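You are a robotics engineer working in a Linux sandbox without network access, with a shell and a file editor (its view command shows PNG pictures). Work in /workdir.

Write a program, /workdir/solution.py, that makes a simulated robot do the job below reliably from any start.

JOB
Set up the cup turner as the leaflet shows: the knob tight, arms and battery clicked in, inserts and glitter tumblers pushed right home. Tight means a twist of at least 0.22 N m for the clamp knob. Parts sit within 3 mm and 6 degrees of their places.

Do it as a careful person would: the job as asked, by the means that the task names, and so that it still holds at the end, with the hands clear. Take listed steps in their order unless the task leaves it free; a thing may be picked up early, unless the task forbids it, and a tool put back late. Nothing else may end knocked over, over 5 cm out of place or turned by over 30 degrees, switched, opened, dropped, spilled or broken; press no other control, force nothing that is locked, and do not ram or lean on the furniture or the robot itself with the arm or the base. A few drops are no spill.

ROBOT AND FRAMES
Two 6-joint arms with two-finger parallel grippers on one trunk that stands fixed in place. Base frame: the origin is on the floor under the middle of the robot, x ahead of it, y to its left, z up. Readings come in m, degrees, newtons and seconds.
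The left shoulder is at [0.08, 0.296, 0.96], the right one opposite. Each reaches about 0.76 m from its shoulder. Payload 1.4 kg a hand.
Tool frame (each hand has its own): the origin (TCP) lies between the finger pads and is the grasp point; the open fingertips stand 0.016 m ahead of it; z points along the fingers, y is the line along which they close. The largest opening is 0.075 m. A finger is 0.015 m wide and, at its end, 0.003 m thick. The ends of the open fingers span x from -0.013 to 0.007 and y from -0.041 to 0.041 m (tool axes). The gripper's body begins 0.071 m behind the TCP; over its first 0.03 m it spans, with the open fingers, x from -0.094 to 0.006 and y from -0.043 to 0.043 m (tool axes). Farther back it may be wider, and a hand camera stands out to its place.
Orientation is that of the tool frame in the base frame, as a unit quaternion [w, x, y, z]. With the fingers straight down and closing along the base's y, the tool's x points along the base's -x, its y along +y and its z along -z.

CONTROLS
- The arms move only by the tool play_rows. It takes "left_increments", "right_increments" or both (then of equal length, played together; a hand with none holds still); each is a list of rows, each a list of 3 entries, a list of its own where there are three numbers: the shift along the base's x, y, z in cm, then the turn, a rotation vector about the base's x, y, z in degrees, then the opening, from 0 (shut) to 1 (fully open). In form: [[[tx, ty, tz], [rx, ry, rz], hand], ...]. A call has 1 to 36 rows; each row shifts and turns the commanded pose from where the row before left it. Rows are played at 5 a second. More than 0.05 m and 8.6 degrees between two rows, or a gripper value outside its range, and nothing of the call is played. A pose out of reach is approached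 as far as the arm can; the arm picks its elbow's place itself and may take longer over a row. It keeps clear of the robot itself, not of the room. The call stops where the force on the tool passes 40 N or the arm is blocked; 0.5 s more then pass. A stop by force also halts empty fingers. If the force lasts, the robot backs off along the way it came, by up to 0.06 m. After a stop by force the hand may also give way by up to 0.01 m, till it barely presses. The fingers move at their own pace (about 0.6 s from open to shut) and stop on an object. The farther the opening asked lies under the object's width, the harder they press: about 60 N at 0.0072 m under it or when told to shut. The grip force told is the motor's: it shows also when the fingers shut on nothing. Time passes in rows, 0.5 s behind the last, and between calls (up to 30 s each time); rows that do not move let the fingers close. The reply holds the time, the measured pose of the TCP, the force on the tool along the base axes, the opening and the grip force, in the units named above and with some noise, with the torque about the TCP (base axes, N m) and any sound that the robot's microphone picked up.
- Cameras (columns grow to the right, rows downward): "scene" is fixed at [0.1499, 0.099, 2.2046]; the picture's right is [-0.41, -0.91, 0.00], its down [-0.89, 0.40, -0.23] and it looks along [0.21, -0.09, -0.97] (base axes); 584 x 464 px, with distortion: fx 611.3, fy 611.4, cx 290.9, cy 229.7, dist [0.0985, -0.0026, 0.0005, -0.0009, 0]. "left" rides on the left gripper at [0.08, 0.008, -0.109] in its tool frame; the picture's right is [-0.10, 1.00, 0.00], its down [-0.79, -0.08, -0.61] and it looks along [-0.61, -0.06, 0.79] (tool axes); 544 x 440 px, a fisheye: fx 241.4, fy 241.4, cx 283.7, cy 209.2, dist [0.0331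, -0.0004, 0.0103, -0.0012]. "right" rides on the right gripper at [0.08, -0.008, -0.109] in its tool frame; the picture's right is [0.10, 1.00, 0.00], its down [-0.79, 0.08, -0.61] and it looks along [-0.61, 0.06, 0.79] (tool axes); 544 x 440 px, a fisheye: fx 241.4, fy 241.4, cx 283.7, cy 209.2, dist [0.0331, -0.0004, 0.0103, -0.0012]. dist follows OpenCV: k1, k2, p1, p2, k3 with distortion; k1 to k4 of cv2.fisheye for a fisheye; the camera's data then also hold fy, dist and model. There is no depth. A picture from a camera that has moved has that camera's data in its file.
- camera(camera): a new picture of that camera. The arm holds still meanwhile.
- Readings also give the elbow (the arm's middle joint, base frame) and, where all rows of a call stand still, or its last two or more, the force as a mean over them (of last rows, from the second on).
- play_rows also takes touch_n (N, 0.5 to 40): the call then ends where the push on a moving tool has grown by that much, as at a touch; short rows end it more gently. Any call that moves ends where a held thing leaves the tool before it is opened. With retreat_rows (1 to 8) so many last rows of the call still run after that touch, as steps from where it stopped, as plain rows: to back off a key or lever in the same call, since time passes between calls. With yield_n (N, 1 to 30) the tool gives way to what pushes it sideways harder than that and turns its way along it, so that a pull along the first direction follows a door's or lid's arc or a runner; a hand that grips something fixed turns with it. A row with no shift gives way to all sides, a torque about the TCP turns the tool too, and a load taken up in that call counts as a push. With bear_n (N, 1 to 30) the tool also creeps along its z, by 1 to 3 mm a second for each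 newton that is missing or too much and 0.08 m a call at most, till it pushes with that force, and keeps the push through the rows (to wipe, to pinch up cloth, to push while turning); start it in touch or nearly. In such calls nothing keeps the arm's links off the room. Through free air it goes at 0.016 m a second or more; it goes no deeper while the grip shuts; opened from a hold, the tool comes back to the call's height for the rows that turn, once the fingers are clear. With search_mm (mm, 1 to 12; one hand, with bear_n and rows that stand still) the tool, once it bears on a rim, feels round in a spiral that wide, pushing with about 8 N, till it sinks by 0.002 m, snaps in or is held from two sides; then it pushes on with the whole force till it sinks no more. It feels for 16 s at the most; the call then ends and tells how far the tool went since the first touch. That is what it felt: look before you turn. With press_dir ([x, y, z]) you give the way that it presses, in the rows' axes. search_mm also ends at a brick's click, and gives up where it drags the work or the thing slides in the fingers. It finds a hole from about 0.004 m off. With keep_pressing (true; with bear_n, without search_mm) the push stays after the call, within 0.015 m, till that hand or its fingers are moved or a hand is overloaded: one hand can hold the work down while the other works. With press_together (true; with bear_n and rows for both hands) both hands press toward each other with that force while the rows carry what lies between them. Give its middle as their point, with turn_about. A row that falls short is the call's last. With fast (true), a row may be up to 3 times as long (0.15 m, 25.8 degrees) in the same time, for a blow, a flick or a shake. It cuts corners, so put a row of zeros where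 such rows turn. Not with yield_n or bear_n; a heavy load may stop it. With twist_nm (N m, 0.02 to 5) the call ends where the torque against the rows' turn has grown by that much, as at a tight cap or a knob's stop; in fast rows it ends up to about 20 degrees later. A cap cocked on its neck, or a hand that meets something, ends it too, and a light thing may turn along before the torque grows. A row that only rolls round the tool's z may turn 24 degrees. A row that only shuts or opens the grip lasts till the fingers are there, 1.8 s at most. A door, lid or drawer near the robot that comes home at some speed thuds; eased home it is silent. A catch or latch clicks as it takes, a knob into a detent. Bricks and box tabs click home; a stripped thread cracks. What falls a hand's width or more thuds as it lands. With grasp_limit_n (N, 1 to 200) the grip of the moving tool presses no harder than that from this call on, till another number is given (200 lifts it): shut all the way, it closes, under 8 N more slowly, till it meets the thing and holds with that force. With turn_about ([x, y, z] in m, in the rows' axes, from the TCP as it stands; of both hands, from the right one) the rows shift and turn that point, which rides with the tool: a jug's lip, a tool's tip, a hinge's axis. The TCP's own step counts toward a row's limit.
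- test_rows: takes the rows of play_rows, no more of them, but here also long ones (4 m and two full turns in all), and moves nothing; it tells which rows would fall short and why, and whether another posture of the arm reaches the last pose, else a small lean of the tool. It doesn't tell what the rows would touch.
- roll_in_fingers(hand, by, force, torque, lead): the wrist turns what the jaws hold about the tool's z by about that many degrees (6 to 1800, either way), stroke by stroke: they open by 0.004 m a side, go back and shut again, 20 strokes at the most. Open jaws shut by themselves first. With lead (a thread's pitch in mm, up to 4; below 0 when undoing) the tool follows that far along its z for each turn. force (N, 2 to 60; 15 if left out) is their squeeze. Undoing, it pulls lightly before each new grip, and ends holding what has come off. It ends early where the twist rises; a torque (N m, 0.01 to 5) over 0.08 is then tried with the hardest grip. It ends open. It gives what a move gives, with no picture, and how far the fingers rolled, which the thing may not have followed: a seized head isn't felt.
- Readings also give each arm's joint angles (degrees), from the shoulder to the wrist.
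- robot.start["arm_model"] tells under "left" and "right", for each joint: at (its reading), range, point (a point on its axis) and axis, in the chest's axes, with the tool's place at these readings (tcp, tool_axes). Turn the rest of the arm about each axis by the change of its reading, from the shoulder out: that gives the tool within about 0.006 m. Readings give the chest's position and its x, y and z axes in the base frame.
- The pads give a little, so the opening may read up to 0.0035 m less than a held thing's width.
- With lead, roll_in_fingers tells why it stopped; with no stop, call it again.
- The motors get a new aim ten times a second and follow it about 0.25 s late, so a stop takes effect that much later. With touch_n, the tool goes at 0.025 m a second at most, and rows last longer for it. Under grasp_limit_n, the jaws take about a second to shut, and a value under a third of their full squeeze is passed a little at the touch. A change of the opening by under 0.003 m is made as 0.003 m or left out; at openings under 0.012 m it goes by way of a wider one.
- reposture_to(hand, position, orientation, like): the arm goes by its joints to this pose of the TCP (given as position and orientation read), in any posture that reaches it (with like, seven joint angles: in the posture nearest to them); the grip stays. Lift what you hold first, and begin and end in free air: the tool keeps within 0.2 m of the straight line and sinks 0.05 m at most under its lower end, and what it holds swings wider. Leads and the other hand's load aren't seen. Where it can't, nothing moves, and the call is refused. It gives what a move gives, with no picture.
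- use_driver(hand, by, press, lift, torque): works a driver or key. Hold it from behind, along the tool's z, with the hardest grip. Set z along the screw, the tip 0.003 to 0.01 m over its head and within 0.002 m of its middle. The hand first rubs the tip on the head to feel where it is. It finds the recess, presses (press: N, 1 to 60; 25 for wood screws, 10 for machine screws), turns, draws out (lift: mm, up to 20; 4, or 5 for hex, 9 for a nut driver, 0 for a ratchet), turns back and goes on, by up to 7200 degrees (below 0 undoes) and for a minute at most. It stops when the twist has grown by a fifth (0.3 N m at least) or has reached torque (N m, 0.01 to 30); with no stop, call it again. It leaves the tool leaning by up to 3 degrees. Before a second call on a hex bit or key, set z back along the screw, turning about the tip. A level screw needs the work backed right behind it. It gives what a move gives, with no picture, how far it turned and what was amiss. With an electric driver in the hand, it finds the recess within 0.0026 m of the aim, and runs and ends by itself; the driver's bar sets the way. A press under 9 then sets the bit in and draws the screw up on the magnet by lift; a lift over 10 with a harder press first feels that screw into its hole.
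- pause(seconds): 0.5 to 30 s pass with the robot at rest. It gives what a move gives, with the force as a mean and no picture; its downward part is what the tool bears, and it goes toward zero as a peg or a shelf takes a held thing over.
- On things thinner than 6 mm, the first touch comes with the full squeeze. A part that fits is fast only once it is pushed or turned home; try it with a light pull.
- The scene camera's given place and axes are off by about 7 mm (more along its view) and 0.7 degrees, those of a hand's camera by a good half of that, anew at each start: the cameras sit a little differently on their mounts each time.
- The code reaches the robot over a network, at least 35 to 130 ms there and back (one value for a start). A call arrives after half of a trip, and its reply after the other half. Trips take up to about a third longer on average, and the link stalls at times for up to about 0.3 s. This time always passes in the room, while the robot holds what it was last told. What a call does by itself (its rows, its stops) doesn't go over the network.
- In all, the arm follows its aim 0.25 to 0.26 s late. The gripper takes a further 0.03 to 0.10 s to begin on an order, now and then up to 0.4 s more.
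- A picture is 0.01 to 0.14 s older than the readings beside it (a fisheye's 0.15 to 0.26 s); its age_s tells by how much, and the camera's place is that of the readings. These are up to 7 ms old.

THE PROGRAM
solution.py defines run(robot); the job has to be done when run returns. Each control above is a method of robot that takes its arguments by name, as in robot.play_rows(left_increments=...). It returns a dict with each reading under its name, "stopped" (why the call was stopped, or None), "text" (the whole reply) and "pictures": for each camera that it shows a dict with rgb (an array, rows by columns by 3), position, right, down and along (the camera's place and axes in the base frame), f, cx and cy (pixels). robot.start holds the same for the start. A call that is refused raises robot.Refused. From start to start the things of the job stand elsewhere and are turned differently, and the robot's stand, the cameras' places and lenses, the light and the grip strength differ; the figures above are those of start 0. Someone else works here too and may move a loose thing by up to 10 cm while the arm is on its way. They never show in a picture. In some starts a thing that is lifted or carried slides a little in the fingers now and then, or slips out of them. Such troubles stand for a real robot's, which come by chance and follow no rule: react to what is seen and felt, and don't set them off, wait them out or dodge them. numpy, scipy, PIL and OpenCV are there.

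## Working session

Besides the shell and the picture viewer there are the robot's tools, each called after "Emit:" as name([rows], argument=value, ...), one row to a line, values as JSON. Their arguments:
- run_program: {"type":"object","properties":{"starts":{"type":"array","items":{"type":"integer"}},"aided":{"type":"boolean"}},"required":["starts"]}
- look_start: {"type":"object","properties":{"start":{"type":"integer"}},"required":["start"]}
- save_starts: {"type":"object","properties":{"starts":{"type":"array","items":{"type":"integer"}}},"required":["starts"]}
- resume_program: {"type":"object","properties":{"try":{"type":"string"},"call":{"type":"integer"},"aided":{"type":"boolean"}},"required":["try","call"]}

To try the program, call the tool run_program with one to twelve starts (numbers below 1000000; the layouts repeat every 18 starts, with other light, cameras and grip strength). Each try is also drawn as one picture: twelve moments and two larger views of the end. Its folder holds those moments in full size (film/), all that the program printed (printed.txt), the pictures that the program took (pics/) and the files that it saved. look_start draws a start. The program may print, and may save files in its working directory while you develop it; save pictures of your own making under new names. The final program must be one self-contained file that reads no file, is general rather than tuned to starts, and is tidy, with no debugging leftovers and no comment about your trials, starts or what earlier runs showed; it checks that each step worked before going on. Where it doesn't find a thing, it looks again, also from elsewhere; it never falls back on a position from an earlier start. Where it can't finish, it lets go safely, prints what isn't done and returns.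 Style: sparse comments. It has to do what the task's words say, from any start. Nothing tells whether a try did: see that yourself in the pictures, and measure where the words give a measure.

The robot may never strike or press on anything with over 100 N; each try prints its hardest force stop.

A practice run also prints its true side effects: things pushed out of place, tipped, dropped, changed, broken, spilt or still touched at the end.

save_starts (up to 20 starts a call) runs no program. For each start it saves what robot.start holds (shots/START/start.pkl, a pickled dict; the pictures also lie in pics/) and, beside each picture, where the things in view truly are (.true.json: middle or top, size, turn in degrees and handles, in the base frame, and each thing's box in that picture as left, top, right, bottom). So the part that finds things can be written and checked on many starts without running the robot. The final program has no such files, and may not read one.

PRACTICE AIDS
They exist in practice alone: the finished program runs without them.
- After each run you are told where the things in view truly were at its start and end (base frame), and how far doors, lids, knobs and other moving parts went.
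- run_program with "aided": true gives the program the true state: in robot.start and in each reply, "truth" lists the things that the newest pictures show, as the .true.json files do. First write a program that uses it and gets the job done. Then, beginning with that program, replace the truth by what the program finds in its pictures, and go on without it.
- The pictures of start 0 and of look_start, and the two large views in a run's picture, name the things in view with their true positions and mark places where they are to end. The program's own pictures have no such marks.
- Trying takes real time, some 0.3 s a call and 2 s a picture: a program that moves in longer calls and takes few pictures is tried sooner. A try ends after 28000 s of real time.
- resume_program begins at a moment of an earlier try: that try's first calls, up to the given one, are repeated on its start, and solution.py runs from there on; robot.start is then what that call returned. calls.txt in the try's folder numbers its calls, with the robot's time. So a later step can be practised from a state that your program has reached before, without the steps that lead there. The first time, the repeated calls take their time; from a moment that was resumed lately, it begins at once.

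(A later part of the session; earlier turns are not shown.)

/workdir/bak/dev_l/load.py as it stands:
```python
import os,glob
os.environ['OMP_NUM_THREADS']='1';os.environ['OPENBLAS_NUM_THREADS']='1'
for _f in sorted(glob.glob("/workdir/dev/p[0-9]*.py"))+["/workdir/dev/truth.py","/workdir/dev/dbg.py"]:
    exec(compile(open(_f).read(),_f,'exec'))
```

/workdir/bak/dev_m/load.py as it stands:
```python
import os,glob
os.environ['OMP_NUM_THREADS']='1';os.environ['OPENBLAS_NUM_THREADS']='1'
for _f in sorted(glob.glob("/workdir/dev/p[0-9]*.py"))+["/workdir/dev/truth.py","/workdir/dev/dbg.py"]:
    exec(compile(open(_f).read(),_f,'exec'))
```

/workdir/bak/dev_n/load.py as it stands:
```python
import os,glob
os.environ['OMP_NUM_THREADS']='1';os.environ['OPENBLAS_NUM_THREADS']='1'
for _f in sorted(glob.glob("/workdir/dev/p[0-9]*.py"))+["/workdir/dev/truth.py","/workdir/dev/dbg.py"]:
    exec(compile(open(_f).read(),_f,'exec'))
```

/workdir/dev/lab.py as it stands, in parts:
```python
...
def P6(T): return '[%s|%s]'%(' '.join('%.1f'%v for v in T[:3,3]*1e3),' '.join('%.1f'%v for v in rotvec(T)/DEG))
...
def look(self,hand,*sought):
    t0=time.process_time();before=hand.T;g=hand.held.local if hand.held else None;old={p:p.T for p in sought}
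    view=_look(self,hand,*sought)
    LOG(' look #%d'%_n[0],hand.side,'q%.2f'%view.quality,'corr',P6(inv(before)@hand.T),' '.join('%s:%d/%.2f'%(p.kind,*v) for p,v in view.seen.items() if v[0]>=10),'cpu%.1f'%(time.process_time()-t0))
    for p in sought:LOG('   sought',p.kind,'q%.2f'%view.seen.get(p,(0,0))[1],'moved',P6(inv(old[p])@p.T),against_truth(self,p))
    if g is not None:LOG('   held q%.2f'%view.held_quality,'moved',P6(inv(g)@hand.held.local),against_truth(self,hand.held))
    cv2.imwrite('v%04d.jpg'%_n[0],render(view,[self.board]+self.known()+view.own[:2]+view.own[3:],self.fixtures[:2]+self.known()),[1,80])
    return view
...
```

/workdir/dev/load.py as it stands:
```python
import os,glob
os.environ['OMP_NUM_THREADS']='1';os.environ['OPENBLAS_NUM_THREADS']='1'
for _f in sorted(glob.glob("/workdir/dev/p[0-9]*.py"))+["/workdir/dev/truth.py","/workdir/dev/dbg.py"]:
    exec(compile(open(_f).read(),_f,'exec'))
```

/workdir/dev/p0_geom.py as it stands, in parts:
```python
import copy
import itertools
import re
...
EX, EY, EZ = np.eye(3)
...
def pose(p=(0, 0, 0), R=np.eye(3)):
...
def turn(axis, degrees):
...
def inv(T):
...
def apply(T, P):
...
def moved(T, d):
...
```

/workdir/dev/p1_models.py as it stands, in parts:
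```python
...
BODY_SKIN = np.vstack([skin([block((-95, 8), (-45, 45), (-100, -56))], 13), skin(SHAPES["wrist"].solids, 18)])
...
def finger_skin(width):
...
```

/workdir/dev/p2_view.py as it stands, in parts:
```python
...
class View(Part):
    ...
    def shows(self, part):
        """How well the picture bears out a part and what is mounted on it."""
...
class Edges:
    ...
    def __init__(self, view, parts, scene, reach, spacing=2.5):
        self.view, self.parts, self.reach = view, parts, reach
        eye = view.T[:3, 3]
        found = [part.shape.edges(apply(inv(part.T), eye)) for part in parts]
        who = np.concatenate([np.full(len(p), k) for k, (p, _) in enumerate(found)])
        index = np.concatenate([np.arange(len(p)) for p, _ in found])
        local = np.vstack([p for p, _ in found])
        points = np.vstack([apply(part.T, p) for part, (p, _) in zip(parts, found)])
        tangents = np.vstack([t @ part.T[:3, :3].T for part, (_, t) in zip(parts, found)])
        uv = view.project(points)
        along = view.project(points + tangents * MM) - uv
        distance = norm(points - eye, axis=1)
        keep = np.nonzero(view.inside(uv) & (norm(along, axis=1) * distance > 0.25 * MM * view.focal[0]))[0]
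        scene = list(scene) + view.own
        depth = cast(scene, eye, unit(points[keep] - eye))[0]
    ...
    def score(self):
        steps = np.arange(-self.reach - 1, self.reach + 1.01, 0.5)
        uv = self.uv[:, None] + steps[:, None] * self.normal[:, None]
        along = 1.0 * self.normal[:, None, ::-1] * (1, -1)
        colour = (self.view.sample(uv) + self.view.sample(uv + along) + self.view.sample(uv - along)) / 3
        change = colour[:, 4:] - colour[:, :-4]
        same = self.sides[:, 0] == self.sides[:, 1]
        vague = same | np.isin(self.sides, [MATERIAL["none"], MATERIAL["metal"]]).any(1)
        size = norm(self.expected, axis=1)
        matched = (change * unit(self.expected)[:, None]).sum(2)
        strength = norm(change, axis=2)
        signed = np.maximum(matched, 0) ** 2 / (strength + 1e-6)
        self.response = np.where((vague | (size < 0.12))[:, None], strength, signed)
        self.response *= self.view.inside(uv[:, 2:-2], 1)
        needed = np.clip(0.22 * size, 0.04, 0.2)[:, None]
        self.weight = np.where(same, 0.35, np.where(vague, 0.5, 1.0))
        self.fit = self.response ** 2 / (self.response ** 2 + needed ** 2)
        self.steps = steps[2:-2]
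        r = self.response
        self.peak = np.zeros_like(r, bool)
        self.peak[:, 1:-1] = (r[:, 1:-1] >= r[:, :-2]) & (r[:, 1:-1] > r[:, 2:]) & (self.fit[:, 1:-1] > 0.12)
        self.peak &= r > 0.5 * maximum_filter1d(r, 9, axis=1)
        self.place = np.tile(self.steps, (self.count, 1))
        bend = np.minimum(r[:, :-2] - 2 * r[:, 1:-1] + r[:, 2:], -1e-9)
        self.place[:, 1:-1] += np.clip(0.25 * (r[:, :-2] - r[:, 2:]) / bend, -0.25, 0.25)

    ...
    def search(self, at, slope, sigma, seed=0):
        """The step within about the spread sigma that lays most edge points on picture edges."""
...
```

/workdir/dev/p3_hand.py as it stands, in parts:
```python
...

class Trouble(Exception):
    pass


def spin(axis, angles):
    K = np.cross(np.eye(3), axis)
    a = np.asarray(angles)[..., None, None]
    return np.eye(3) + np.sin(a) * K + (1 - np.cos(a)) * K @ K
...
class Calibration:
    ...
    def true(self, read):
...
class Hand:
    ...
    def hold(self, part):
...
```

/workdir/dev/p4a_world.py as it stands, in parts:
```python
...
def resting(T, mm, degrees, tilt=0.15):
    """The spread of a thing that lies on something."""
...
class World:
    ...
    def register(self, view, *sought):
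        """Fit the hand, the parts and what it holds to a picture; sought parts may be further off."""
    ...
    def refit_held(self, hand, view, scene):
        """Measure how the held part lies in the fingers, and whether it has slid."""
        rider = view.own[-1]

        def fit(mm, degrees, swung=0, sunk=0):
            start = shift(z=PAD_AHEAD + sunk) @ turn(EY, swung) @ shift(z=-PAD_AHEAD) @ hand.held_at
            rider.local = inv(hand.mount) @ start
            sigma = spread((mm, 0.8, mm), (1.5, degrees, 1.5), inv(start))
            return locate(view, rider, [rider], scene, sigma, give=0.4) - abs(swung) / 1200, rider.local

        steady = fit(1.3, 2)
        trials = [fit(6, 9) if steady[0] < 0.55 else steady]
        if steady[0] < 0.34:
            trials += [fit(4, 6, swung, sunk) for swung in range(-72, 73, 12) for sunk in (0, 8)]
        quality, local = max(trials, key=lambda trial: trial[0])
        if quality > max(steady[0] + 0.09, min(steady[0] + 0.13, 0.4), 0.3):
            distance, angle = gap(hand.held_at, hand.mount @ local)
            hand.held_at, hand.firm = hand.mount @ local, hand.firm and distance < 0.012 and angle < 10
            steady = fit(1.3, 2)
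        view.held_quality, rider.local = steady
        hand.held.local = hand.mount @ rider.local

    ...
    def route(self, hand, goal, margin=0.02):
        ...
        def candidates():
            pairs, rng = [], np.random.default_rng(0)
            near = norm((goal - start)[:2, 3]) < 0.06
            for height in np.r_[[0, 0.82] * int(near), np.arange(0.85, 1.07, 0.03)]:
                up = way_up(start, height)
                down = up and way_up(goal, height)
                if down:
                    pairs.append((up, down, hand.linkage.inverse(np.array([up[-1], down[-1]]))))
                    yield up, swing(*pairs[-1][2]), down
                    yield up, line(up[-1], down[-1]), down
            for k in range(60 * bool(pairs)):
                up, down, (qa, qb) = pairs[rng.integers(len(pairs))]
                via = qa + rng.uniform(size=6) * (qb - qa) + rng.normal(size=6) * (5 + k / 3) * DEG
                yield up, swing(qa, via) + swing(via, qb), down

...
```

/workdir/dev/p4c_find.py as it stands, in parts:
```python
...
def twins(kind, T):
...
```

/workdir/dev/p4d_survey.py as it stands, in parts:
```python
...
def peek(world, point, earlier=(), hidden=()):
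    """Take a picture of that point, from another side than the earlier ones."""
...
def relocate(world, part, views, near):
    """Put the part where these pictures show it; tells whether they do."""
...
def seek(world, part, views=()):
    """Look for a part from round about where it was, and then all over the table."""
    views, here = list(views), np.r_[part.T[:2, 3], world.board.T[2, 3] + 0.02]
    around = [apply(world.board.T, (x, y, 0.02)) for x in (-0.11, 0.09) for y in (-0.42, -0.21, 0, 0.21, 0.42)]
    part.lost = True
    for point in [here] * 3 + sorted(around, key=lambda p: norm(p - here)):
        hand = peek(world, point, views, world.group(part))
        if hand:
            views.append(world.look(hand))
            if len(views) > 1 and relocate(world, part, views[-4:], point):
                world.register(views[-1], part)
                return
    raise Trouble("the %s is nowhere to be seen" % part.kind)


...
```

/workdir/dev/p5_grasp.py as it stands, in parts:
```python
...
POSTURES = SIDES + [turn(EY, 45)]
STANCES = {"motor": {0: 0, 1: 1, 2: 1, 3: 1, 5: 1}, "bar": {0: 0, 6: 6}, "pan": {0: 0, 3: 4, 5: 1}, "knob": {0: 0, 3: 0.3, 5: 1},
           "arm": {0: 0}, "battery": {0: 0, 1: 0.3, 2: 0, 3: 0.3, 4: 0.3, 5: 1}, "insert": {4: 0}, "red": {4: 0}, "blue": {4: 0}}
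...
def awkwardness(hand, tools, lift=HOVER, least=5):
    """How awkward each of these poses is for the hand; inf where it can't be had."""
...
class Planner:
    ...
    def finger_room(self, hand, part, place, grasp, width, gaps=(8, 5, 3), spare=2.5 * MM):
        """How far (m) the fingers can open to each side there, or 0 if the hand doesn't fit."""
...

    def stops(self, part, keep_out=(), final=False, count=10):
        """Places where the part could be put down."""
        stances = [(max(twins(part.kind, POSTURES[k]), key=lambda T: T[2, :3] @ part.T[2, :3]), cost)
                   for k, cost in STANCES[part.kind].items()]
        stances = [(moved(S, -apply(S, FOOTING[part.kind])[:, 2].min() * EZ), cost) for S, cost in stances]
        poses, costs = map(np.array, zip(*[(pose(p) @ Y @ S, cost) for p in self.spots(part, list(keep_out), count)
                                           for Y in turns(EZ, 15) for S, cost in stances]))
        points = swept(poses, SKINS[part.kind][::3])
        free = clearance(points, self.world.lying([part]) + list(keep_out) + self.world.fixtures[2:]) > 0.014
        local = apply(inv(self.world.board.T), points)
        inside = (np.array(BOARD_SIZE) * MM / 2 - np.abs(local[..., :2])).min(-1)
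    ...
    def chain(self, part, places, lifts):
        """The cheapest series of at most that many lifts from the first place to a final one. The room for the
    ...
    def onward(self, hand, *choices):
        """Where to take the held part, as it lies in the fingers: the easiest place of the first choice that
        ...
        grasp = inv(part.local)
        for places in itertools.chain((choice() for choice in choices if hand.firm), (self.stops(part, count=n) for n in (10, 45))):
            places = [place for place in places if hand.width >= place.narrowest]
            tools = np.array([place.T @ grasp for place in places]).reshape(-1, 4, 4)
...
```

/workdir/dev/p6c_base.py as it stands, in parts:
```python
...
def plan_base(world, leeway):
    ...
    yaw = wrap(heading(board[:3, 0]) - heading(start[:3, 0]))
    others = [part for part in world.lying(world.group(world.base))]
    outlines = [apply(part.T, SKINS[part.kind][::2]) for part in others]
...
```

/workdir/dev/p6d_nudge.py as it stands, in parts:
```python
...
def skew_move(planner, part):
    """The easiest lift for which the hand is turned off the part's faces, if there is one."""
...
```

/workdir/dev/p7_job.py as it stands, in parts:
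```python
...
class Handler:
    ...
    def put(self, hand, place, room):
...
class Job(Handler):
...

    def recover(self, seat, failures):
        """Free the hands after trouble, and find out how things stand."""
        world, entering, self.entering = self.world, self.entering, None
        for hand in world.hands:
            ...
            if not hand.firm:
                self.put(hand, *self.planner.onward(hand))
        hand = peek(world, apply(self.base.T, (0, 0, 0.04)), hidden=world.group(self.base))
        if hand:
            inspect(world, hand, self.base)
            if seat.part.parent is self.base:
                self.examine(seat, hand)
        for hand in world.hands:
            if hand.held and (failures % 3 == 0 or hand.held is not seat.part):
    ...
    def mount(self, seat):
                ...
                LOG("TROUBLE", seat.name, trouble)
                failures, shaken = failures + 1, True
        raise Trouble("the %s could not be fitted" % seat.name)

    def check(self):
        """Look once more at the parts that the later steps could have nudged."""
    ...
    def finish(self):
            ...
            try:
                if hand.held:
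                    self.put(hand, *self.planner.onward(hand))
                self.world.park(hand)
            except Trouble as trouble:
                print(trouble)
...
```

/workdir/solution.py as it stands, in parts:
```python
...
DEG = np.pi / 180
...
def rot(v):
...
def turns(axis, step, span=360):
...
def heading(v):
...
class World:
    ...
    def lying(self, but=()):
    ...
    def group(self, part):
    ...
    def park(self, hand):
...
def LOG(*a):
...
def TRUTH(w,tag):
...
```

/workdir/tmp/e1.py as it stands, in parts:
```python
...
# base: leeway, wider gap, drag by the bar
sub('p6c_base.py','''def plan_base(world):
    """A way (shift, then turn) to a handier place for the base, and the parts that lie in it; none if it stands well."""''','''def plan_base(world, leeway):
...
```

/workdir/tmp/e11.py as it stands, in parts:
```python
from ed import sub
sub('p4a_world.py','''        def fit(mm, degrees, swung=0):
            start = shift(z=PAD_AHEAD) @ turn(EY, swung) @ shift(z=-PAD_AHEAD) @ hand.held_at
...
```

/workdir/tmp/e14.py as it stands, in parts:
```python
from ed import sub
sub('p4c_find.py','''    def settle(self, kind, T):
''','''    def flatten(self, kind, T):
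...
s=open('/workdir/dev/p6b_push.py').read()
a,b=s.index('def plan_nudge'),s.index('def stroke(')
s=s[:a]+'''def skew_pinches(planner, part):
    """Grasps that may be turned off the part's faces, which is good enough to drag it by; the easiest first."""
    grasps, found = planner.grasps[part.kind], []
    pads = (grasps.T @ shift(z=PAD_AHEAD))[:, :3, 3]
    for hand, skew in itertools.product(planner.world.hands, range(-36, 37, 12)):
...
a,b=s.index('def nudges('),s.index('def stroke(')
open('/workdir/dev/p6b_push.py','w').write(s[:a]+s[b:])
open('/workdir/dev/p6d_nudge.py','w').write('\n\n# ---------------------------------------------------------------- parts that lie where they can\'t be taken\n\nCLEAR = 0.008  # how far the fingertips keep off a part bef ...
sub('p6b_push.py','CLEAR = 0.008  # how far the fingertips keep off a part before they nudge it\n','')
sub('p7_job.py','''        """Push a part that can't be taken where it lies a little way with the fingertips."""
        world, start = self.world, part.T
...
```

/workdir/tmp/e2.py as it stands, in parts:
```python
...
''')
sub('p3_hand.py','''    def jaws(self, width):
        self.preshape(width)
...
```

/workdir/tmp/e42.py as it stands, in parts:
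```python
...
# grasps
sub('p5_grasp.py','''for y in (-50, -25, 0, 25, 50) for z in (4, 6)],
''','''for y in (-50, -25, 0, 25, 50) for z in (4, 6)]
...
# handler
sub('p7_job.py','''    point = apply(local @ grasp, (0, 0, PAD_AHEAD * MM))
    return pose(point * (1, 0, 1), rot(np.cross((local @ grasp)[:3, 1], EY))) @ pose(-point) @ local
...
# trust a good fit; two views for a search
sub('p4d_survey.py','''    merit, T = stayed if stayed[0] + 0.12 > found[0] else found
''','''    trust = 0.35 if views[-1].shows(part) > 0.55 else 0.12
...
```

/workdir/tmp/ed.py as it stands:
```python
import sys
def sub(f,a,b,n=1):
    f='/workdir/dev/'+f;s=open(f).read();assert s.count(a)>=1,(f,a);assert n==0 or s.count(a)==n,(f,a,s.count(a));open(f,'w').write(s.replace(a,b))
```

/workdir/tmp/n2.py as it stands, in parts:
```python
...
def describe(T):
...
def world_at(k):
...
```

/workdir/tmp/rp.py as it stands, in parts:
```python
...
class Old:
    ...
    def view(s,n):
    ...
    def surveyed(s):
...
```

```bash
cd /workdir/tmp; cat > e42b.py <<'E'
from ed import sub
sub('p5_grasp.py','''    def stops(self, part, keep_out=(), final=False, count=10):
        """Places where the part could be put down."""
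        stances = [(max(twins(part.kind, POSTURES[k]), key=lambda T: T[2, :3] @ part.T[2, :3]), cost)
                   for k, cost in STANCES[part.kind].items()]
''','''    def stops(self, part, keep_out=(), final=False, count=10, as_it_is=False):
        """Places where the part could be put down, squarely or else leaning as it does now."""
        stances = [(max(twins(part.kind, POSTURES[k]), key=lambda T: T[2, :3] @ part.T[2, :3]), cost)
                   for k, cost in STANCES[part.kind].items()]
        stances = [(pose(R=part.T[:3, :3]), 0)] if as_it_is else stances
''')
sub('p5_grasp.py','''        for places in itertools.chain((choice() for choice in choices if hand.firm), (self.stops(part, count=n) for n in (10, 45))):
''','''        stops = (self.stops(part, count=count, as_it_is=as_it_is) for count, as_it_is in ((10, False), (45, False), (45, True)))
        for places in itertools.chain((choice() for choice in choices if hand.firm), stops):
''')
E
python3 e42b.py; cat > n5.py <<'E'
exec(open("n2.py").read().rsplit("if __name__",1)[0])
o,w,pl,p=world_at(283)
p.T=pose((0.179,0.107,0.759))@turn(EZ,-45)@turn(EX,3)@turn(EY,96)
m=skew_move(pl,p);h=m.hand;h.T=p.T@m.approach;h.width=m.width;h.hold(p);h.T=moved(h.T,0.05*EZ);g=inv(p.local)
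for n in (10,45):
    S=pl.stops(p,count=n);tools=np.array([s.T@g for s in S]);c=awkwardness(h,tools,0.02,0);print(n,len(S),np.isfinite(c).sum())
    for k in np.argsort(c)[:4]:
        T=tools[k];print(c[k],P6(inv(w.board.T)@S[k].T),describe(T),'body %.1f'%(apply(T,BODY_SKIN)[:,2].min()*1e3),'fingers %.1f'%(apply(T,finger_skin(0.014))[:,2].min()*1e3),pl.finger_room(h,p,S[k],g,h.width,(8,5,3,2),-0.0005))
pc,room=pl.onward(h);print(P6(inv(w.board.T)@pc.T),describe(pc.T@g),room)
E
python3 n5.py
```

```text
     SKEW bar left t27/y48 [-16.7 60.0 0.0|-52.4 90.7 -90.7] 0.0
10 107 9
1.9617766957140266 [-105.0 60.0 13.2|-1.2 135.0 0.5] t52/y112 body 741.9 fingers 755.3 0
2.1284838811750233 [-105.0 -20.0 13.2|16.5 134.2 -6.8] t52/y97 body 741.9 fingers 755.3 0
2.1695664977052167 [-105.0 60.0 13.2|16.5 134.2 -6.8] t52/y97 body 741.9 fingers 755.3 0
2.1819367232486195 [-45.0 480.0 5.2|-101.8 100.1 42.2] t52/y-157 body 733.9 fingers 747.3 0
45 231 29
1.8265478925277407 [135.0 300.0 13.2|165.9 1.4 -68.7] t52/y-67 body 741.9 fingers 755.3 0
1.8280993392431992 [115.0 220.0 13.2|-160.3 19.7 66.4] t52/y-82 body 741.9 fingers 755.3 0
1.8361046484155614 [135.0 260.0 13.2|165.9 1.4 -68.7] t52/y-67 body 741.9 fingers 755.3 0
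1.8463405201425642 [115.0 220.0 13.2|165.9 1.4 -68.7] t52/y-67 body 741.9 fingers 755.3 0
[-105.0 60.0 18.0|26.4 93.0 -19.3] t27/y63 0.008
```

```bash
cd /workdir/tmp; cat > e42c.py <<'E'
from ed import sub
sub('p7_job.py','''                failures, shaken = failures + 1, True
        raise''','''                failures, shaken = failures + 1, True
                if failures > 9:
                    break
        raise''')
sub('p0_geom.py','''import copy
import itertools''','''"""Sets up the cup turner.

The hands' cameras keep a model of the board and the parts up to date, and with it the arms' calibration.
Each part is lifted to its seat (by way of a regrasp if need be), slid in, pushed or screwed home and checked.
"""
import copy
import itertools''')
sub('p6c_base.py','''others = [part for part in world.lying(world.group(world.base))]''','''others = world.lying(world.group(world.base))''')
E
python3 e42c.py; cd ..; cat > dev/final.sh <<'E'
#!/bin/bash
cd /workdir; cat dev/p[0-7]*.py | grep -v -E '^\s*(LOG|TRUTH)\(' > solution.py; python3 -m py_compile solution.py; python3 -m pyflakes solution.py
E
chmod +x dev/final.sh; dev/final.sh; wc solution.py; grep -n -E "LOG|TRUTH|P6|describe|open\(|truth|pickle" solution.py; echo; grep -n "#" solution.py | grep -v -- "-----" | cut -c1-170; awk 'length>140' solution.py | wc -l; awk '{print length}' solution.py | sort -n | tail -3
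```

```text
  2692  17210 136474 solution.py

110:# Brightness, redness and blueness of a top face (logarithms, against the board's colour), and how much they vary.
293:# Each part's frame is that of its place on the base: x towards the motors, y left, z up.
942:        time.sleep(0.4)  # pictures lag behind the readings
978:        room = np.minimum(room, np.clip(76 + 0.3 * bend, 80, 88) - q[..., 3] / DEG)  # a stretched arm's wrist bends less
1212:EXPOSED = {}  # for each of those lines of sight, the patches that the thing doesn't hide itself
1251:    off[..., 0] *= np.where(off[..., 0] < 0, 0.5, 1)  # it may lie in a shadow
1267:        board = board[board[:, 2] - board[:, 1] < 0.5]  # bluer still is a tumbler
1521:# Where the left hand looks from first (x, y, z, yaw, tilt); the right hand mirrors it.
1643:# Point between the pads, closing axis, width (mm) and how little it is liked.
1663:# The ways that a part can be put down, and how little each is liked. A bar that is let go leaning falls flat.
1908:        narrowest = 0.02 * (self.kind == "arm")  # held by its round neck, an arm rolls out of line with the square shaft
1934:FLEX = 0.2  # the give that the motors' readings don't show, against the give that they do
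2135:CLEAR = 0.008  # how far the fingertips keep off a part before they push it
2368:# The size of the parts that go into pockets, how far the first corner hangs under its neighbours, and how far it is drawn (mm).
2371:ARM_DROOPS = (-3, -6, -1, -4.5)  # a loose arm's tail sags, and it jams when pushed from above
2
140
143
151
python3.13: No module named pyflakes
```

```bash
cd /workdir; cat > tmp/lint.py <<'E'
import ast,builtins,symtable,re,collections
src=open('/workdir/solution.py').read();tree=ast.parse(src)
top=symtable.symtable(src,'s','exec');G={s.get_name() for s in top.get_symbols() if s.is_assigned() or s.is_imported() or s.is_namespace()}
def walk(t):
    for s in t.get_symbols():
        n=s.get_name()
        if s.is_global() and s.is_referenced() and n not in G and not hasattr(builtins,n):print('undefined',n,t.get_name())
    for c in t.get_children():walk(c)
walk(top)
for f in ast.walk(tree):
    if isinstance(f,ast.FunctionDef):
        st={n.id for n in ast.walk(f) if isinstance(n,ast.Name) and isinstance(n.ctx,ast.Store)}|{a.arg for a in f.args.args}
        ld={n.id for n in ast.walk(f) if isinstance(n,ast.Name) and isinstance(n.ctx,ast.Load)}
        for n in st-ld-{'_','self'}:print('unused local',f.name,n)
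loads=collections.Counter(n.id for n in ast.walk(tree) if isinstance(n,ast.Name) and isinstance(n.ctx,ast.Load))
attrs=collections.Counter(n.attr for n in ast.walk(tree) if isinstance(n,ast.Attribute) and isinstance(n.ctx,ast.Load))
for n in G:
    if not loads[n]:print('unused global',n)
for c in ast.walk(tree):
    if isinstance(c,ast.ClassDef):
        for f in c.body:
            if isinstance(f,ast.FunctionDef) and not attrs[f.name] and not f.name.startswith('__'):print('unused method',c.name,f.name)
for n in {n.attr for n in ast.walk(tree) if isinstance(n,ast.Attribute) and isinstance(n.ctx,ast.Store)}:
    if not attrs[n]:print('unused attr',n)
for i,l in enumerate(src.split('\n')):
    if len(l)>140:print(i+1,len(l),l.strip()[:170])
E
python3 tmp/lint.py; grep -n "self.index\|\.index\b" solution.py | head; grep -n "seed" solution.py
```

```text
unused attr held_quality
1342 151 tips = [np.eye(3)] + [rot(Y[:3, 0] * degrees * DEG) for Y in turn(EZ, heading(T[:3, np.abs(T[2, :3]).argmin()])) @ np.array(turns(EZ, 15))]
1472 143 merits = 0.35 + (earned / np.maximum(np.median(out_of, 0), 0.8 * out_of)).sum(1) - 0.15 * (np.arange(len(judged)) > len(poses))
513:        self.who, self.index, self.local = who[keep], index[keep], local[keep]
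1050:        return self.hands[1 - self.hands.index(hand)]
580:    def search(self, at, slope, sigma, seed=0):
582:        rng = np.random.default_rng(seed)
```

```bash
cd /workdir/tmp; cat > e42d.py <<'E'
from ed import sub
sub('p4a_world.py','''        view.held_quality, rider.local = steady
''','''        rider.local = steady[1]
''')
sub('lab.py',"""LOG('   held q%.2f'%view.held_quality,'moved'""","""LOG('   held','moved'""")
sub('p2_view.py','''        index = np.concatenate([np.arange(len(p)) for p, _ in found])
''','')
sub('p2_view.py','''self.who, self.index, self.local = who[keep], index[keep], local[keep]''','''self.who, self.local = who[keep], local[keep]''')
sub('p2_view.py','''def search(self, at, slope, sigma, seed=0):''','''def search(self, at, slope, sigma):''')
sub('p2_view.py','''default_rng(seed)''','''default_rng(0)''')
sub('p2_view.py','''along = 1.0 * self.normal''','''along = self.normal''')
sub('p4c_find.py','''            tips = [np.eye(3)] + [rot(Y[:3, 0] * degrees * DEG) for Y in turn(EZ, heading(T[:3, np.abs(T[2, :3]).argmin()])) @ np.array(turns(EZ, 15))]
''','''            ways = turn(EZ, heading(T[:3, np.abs(T[2, :3]).argmin()])) @ np.array(turns(EZ, 15))
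            tips = [np.eye(3)] + [rot(Y[:3, 0] * degrees * DEG) for Y in ways]
''')
sub('p4c_find.py','''                merits = 0.35 + (earned / np.maximum(np.median(out_of, 0), 0.8 * out_of)).sum(1) - 0.15 * (np.arange(len(judged)) > len(poses))
                found += zip(merits, fitted)
''','''                merits = 0.35 + (earned / np.maximum(np.median(out_of, 0), 0.8 * out_of)).sum(1)
                found += zip(merits - 0.15 * (np.arange(len(judged)) > len(poses)), fitted)
''')
E
python3 e42d.py; cd ..; dev/final.sh 2>&1 | grep -v pyflakes; python3 tmp/lint.py; sed -n '/^def squeezed/,/def set_aside/p' solution.py; sed -n '/def corner_in/,/def insert/p' solution.py | grep -n -E "seen|short|count" ; sed -n '/^def run/,$p' solution.py
```

```text
def squeezed(local, grasp):
    """A part's pose in the hand once the pads have squared and centred it."""
    point, axis = apply(local @ grasp, (0, 0, PAD_AHEAD * MM)), np.cross((local @ grasp)[:3, 1], EY)
    return pose(point * (1, 0, 1), rot(unit(axis) * np.arcsin(min(norm(axis), 1)))) @ pose(-point) @ local


def shut(move):
    """Shut the hand and tell whether it has met the part; from a skew it goes by steps, lest the part roll over."""
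    hand = move.hand
    if move.approach is not move.grasp and move.width > 0.02:
        for width in np.arange(move.width - 4 * MM, hand.width - 3 * MM, 5 * MM)[::-1]:
            hand.jaws(width)
        if hand.width < move.width - 2.5 * MM:
            return False
    hand.jaws(0)
    return abs(hand.width - move.width) < (5 * MM if move.width > 6 * MM else 3 * MM) and hand.width > 0.4 * MM


class Handler:
    """Takes parts up, carries them and puts them down."""

    def __init__(self, world):
        self.world, self.planner, self.base = world, Planner(world), world.base

    def grip(self, part, move):
        """Shut the hand on a part; tells False if the part turns out to lie elsewhere."""
        world, hand = self.world, move.hand

        def tool():
            return part.T @ move.approach

        world.park(world.other(hand))
        hand.preshape(move.width + 2 * move.room)
        hand.shunned.append(tool())
        world.travel(hand, moved(tool(), HOVER * EZ))
        found = inspect(world, hand, part)
        if found:
            hand.creep(tool(), -EZ, (35, 22, 12))
            part.slack = resting(part.T, 1.5, 1.5, 0.1 if part is self.base else 1)
            found = world.look(hand, part).shows(part) > 0.33 or inspect(world, hand, part)
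        if found:
            hand.creep(tool(), -EZ, (5, 1.5, 0))
            if not shut(move):
                hand.jaws(move.width + 2 * move.room)
                part.lost = True
                raise Trouble("the %s hand missed the %s" % (hand.side, part.kind))
            hand.hold(part)
        hand.shunned.pop()
        return found

    def take(self, part, move):
        hand = move.hand
        if self.grip(part, move):
            part.local = squeezed(part.local, move.grasp)
            if part.kind == "knob" and hand.width < 30 * MM < move.width:
                part.local = part.local @ turn(EZ, 30)
            hand.hold(part)
            hand.rise(HOVER, speed=0.015)
            self.world.look(hand)

    def release(self, hand, room, parent=None):
        hand.drop().attach(parent)
        hand.jaws(hand.width + 2 * room + 1 * MM)
        hand.rise(HOVER)

    def put(self, hand, place, room):
        world, part = self.world, hand.held
        world.travel(hand, moved(place.T @ inv(part.local), 0.03 * EZ))
        before = part.local
        world.look(hand)
        if gap(before, part.local)[1] > 10:
            raise Trouble("the %s has slid in the fingers" % part.kind)
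        hand.creep(place.T @ inv(part.local), -EZ, (18, 10, 5, 1.5, -1.5))
        self.release(hand, room)
        part.T = place.T
        inspect(world, hand, part)

    def nudge(self, part):
        """Push a part a little way, to where it can be taken."""
        world, start, plan = self.world, part.T, plan_nudge(self.planner, part)
        if not plan:
            part.lost = True
            raise Trouble("there is no way to take the " + part.kind)
        hand, tool, by = plan
        world.park(world.other(hand))
        hand.preshape(TIPS)
        hand.shunned.append(tool)
        world.travel(hand, moved(tool, 0.03 * EZ))
        if inspect(world, hand, part):
            tool = moved(tool, (part.T - start)[:3, 3] * (1, 1, 0))
            hand.creep(tool, -EZ, (18, 9, 3, 0))
            hand.follow(line(tool, moved(tool, by)), 0.005)
            hand.step(-3 * MM * unit(by))
            hand.rise(HOVER)
            part.T = moved(part.T, by - CLEAR * unit(by))
            inspect(world, hand, part)
        hand.shunned.pop()

    def fetch(self, part, goals):
        """Get a part into a hand that can take it to one of the goals; gives the hand, that place and its room."""
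        for _ in range(7):
            planned = []
            if part.lost:
                seek(self.world, part)
            if not isinstance(part.parent, Hand):
                move = self.planner.next_move(part, goals()) or skew_move(self.planner, part)
                if move:
                    planned = [move.place] if move.place and not move.place.final else []
                    self.take(part, move)
                else:
                    self.nudge(part)
            if isinstance(part.parent, Hand):
                hand = part.parent
                place, room = self.planner.onward(hand, lambda: planned, goals)
                if place.final:
                    return hand, place, room
                if not planned:
                    hand.shunned += [place.T @ inv(part.local) for place in goals()[:24]]
                self.put(hand, place, room)
        raise Trouble("the %s can't be got hold of" % part.kind)

    def set_aside(self, part, path):
44:                short = run - push.gained
45:                if short < seat.catch + 4 * MM or not radius or short > seat.engaged - 4 * MM and radius > 2:
51:            if short < max(seat.enough, seat.engaged - 5 * MM):
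54:        seen = view.shows(self.base) > 0.35 or relocate(self.world, self.base, [view], self.base.T[:3, 3])
55:        return self.world.link.clicked or seen and seat.offsets()[0] < seat.enough and seat.offsets()[1] < 0.012
def run(robot):
    world = World(robot)
    try:
        survey(world)
    except Trouble as trouble:
        print("Nothing is done:", trouble)
        return
    job = Job(world)
    try:
        for seat in job.seats:
            job.mount(seat)
        job.check()
    except Trouble as trouble:
        print("Stopped:", trouble)
    job.finish()
    left = [seat.name for seat in job.seats if not (seat.done and seat.part.parent is world.base)]
    print("Not done: " + ", ".join(left) if left else "The cup turner is set up.")
```

```bash
cd /workdir/tmp; cat > n6.py <<'E'
exec(open('rp.py').read().split("if __name__")[0])
os.remove('/workdir/tmp/old276.pkl')
o=Old(41,276);o.surveyed();w=o.w;p=[q for q in w.parts if q.kind=='bar'][0];print(P6(p.T))
for q in w.parts:
    if q.kind in('motor','pan','arm') :q.lost=True
n=[k for k in sorted(o.pics) if k>=243][0];v=o.view(n);v.hand.T=v.hand.calibration.true(v.read);w.register(v);p.slack=resting(p.T,3,3,1);w.register(v,p)
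print(n,v.quality,v.shows(p),relocate(w,p,[v],p.T[:3,3]),P6(p.T))
E
(python3 dry.py 6 > d6.txt 2>&1 &) ; python3 n6.py 2>&1 | cut -c1-200; sleep 30; cat d6.txt
```

```text
SURVEY base 1.38 rest 0.96 rest 0.85 red 1.38 blue 1.33 insert 1.47 insert 1.39 pan 1.41 pan 1.30 motor 1.38 motor 1.34 battery 1.43 bar 1.56 arm 1.43 arm 1.38 knob 1.03
[283.8 247.6 750.5|-1.0 -21.6 5.4]
  relocate bar 1 stayed 1.17 found 1.30 [0.2 -1.2 0.0|-0.0 7.7 -0.4]
243 0.22584970200050547 0.5428273713300641 True [284.1 246.4 750.6|-1.3 -13.9 4.9]
6 [0.4  0.13] u0.8 clear pan 6.1 [ 35. 360.   8.]; clear bar 7.7 [-25. 480.  -3.]; clear arm 6.1 [ -25. -200.   12.]; drag l t30/y-2 38/38 (-70,-10,-0)
     mot l t19 0|mot r t40 1|bar l t19 1|kno rl t50 5 T(l t10/y-30 120)|pan l t19 0 P(l t0/y59)|pan l t19 0 P(l t0/y-90)|arm l t30 0 P(r t52/y86 t0/y-105 0)|arm l t30 0 P(r t52/y86 t0/y75 0)|ins l t19 0 P(r t52/y86 t0/y-105 0)|ins l t20 0 P(r t45/y67 t0/y75 0)|red r t33 1 P(r t52/y86 t0/y-105 0)|blu l t19 0 P(r t52/y86 t0/y75 0)|bat rr t50 2 P(l t0/y45) 112s
```

```bash
cd /workdir/tmp; cat > e42e.py <<'E'
from ed import sub
sub('p3_hand.py','''class Trouble(Exception):
    pass
''','''class Trouble(Exception):
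    """Something that stops a step; its weight says how much it counts towards giving up."""

    def __init__(self, message, weight=1):
        super().__init__(message)
        self.weight = weight
''')
sub('p4d_survey.py','''nowhere to be seen" % part.kind)''','''nowhere to be seen" % part.kind, 4)''')
sub('p7_job.py','''failures, shaken = failures + 1, True''','''failures, shaken = failures + trouble.weight, True''')
sub('p7_job.py','''    def recover(self, seat, failures):
        """Free the hands after trouble, and find out how things stand."""
        world, entering''','''    def back_off(self):
        """Let go of the base and of a part that is half in, and lift the hands clear."""
        world, entering''')
sub('p7_job.py','''                self.put(hand, *self.planner.onward(hand))
        hand = peek(world, apply(self.base.T, (0, 0, 0.04))''','''                self.put(hand, *self.planner.onward(hand))

    def recover(self, seat, failures):
        """Free the hands after trouble, and find out how things stand."""
        world = self.world
        self.back_off()
        hand = peek(world, apply(self.base.T, (0, 0, 0.04))''')
sub('p7_job.py','''            try:
                if hand.held:
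                    self.put(hand, *self.planner.onward(hand))
                self.world.park(hand)''','''            try:
                self.back_off()
                if hand.held:
                    self.put(hand, *self.planner.onward(hand))
                self.world.park(hand)''')
E
python3 e42e.py; cd ..; dev/final.sh 2>&1 | grep -v pyflakes; python3 tmp/lint.py; sed -n '/    def back_off/,/^def run/p' solution.py; python3 -c "import solution; print('imports')"; grep -c "Trouble()" solution.py; cp -r dev bak/dev_o; cp solution.py bak/final_o.py
```

```text
    def back_off(self):
        """Let go of the base and of a part that is half in, and lift the hands clear."""
        world, entering, self.entering = self.world, self.entering, None
        for hand in world.hands:
            if hand.held and (entering or hand.held is self.base):
                hand.relax()
                self.release(hand, 5 * MM, entering and self.base)
            elif hand.T[2, 3] < TABLE_LEVEL + 0.17:
                if not hand.held and hand.opening == 0:
                    hand.jaws(hand.width + 0.012)
                hand.go(world.raised(hand, hand.T, hand.T[2, 3] + 0.04), speed=0.01)
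            if not hand.firm:
                self.put(hand, *self.planner.onward(hand))

    def recover(self, seat, failures):
        """Free the hands after trouble, and find out how things stand."""
        world = self.world
        self.back_off()
        hand = peek(world, apply(self.base.T, (0, 0, 0.04)), hidden=world.group(self.base))
        if hand:
            inspect(world, hand, self.base)
            if seat.part.parent is self.base:
                self.examine(seat, hand)
        for hand in world.hands:
            if hand.held and (failures % 3 == 0 or hand.held is not seat.part):
                hand.shunned.append(seat.T @ seat.nearest(hand.held.T) @ inv(hand.held.local))
                self.put(hand, *self.planner.onward(hand))
        for part in world.parts:
            if part.lost:
                seek(world, part)

    def mount(self, seat):
        taken = [other.part for other in self.seats]
        loose = [part for part in self.world.parts if part.kind == seat.kind and part not in taken]
        seat.part = seat.part or max(loose, key=lambda part: part.T[1, 3])
        failures, shaken, seat.done = 0, False, False
        for _ in range(18):
            try:
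                if shaken:
                    self.recover(seat, failures)
                shaken = False
                seat.done = self.home(seat)
                if seat.done:
                    return
                if failures % 4 < 3:
                    self.arrange_base(2 if failures > 3 or len(self.world.group(self.base)) == 1 else 5)
                self.work_on(seat)
            except Trouble as trouble:
                print("%s: %s" % (seat.name, trouble))
                failures, shaken = failures + trouble.weight, True
                if failures > 9:
                    break
        raise Trouble("the %s could not be fitted" % seat.name)

    def check(self):
        """Look once more at the parts that the later steps could have nudged."""
        for seat in self.seats[-3:]:
            hand = peek(self.world, seat.part.T[:3, 3], hidden=[seat.part])
            if hand:
                self.examine(seat, hand)
            self.mount(seat)

    def finish(self):
        """Put down what is held and take both hands out of the way."""
        for hand in self.world.hands:
            try:
                self.back_off()
                if hand.held:
                    self.put(hand, *self.planner.onward(hand))
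                self.world.park(hand)
            except Trouble as trouble:
                print(trouble)


def run(robot):
imports
0
```

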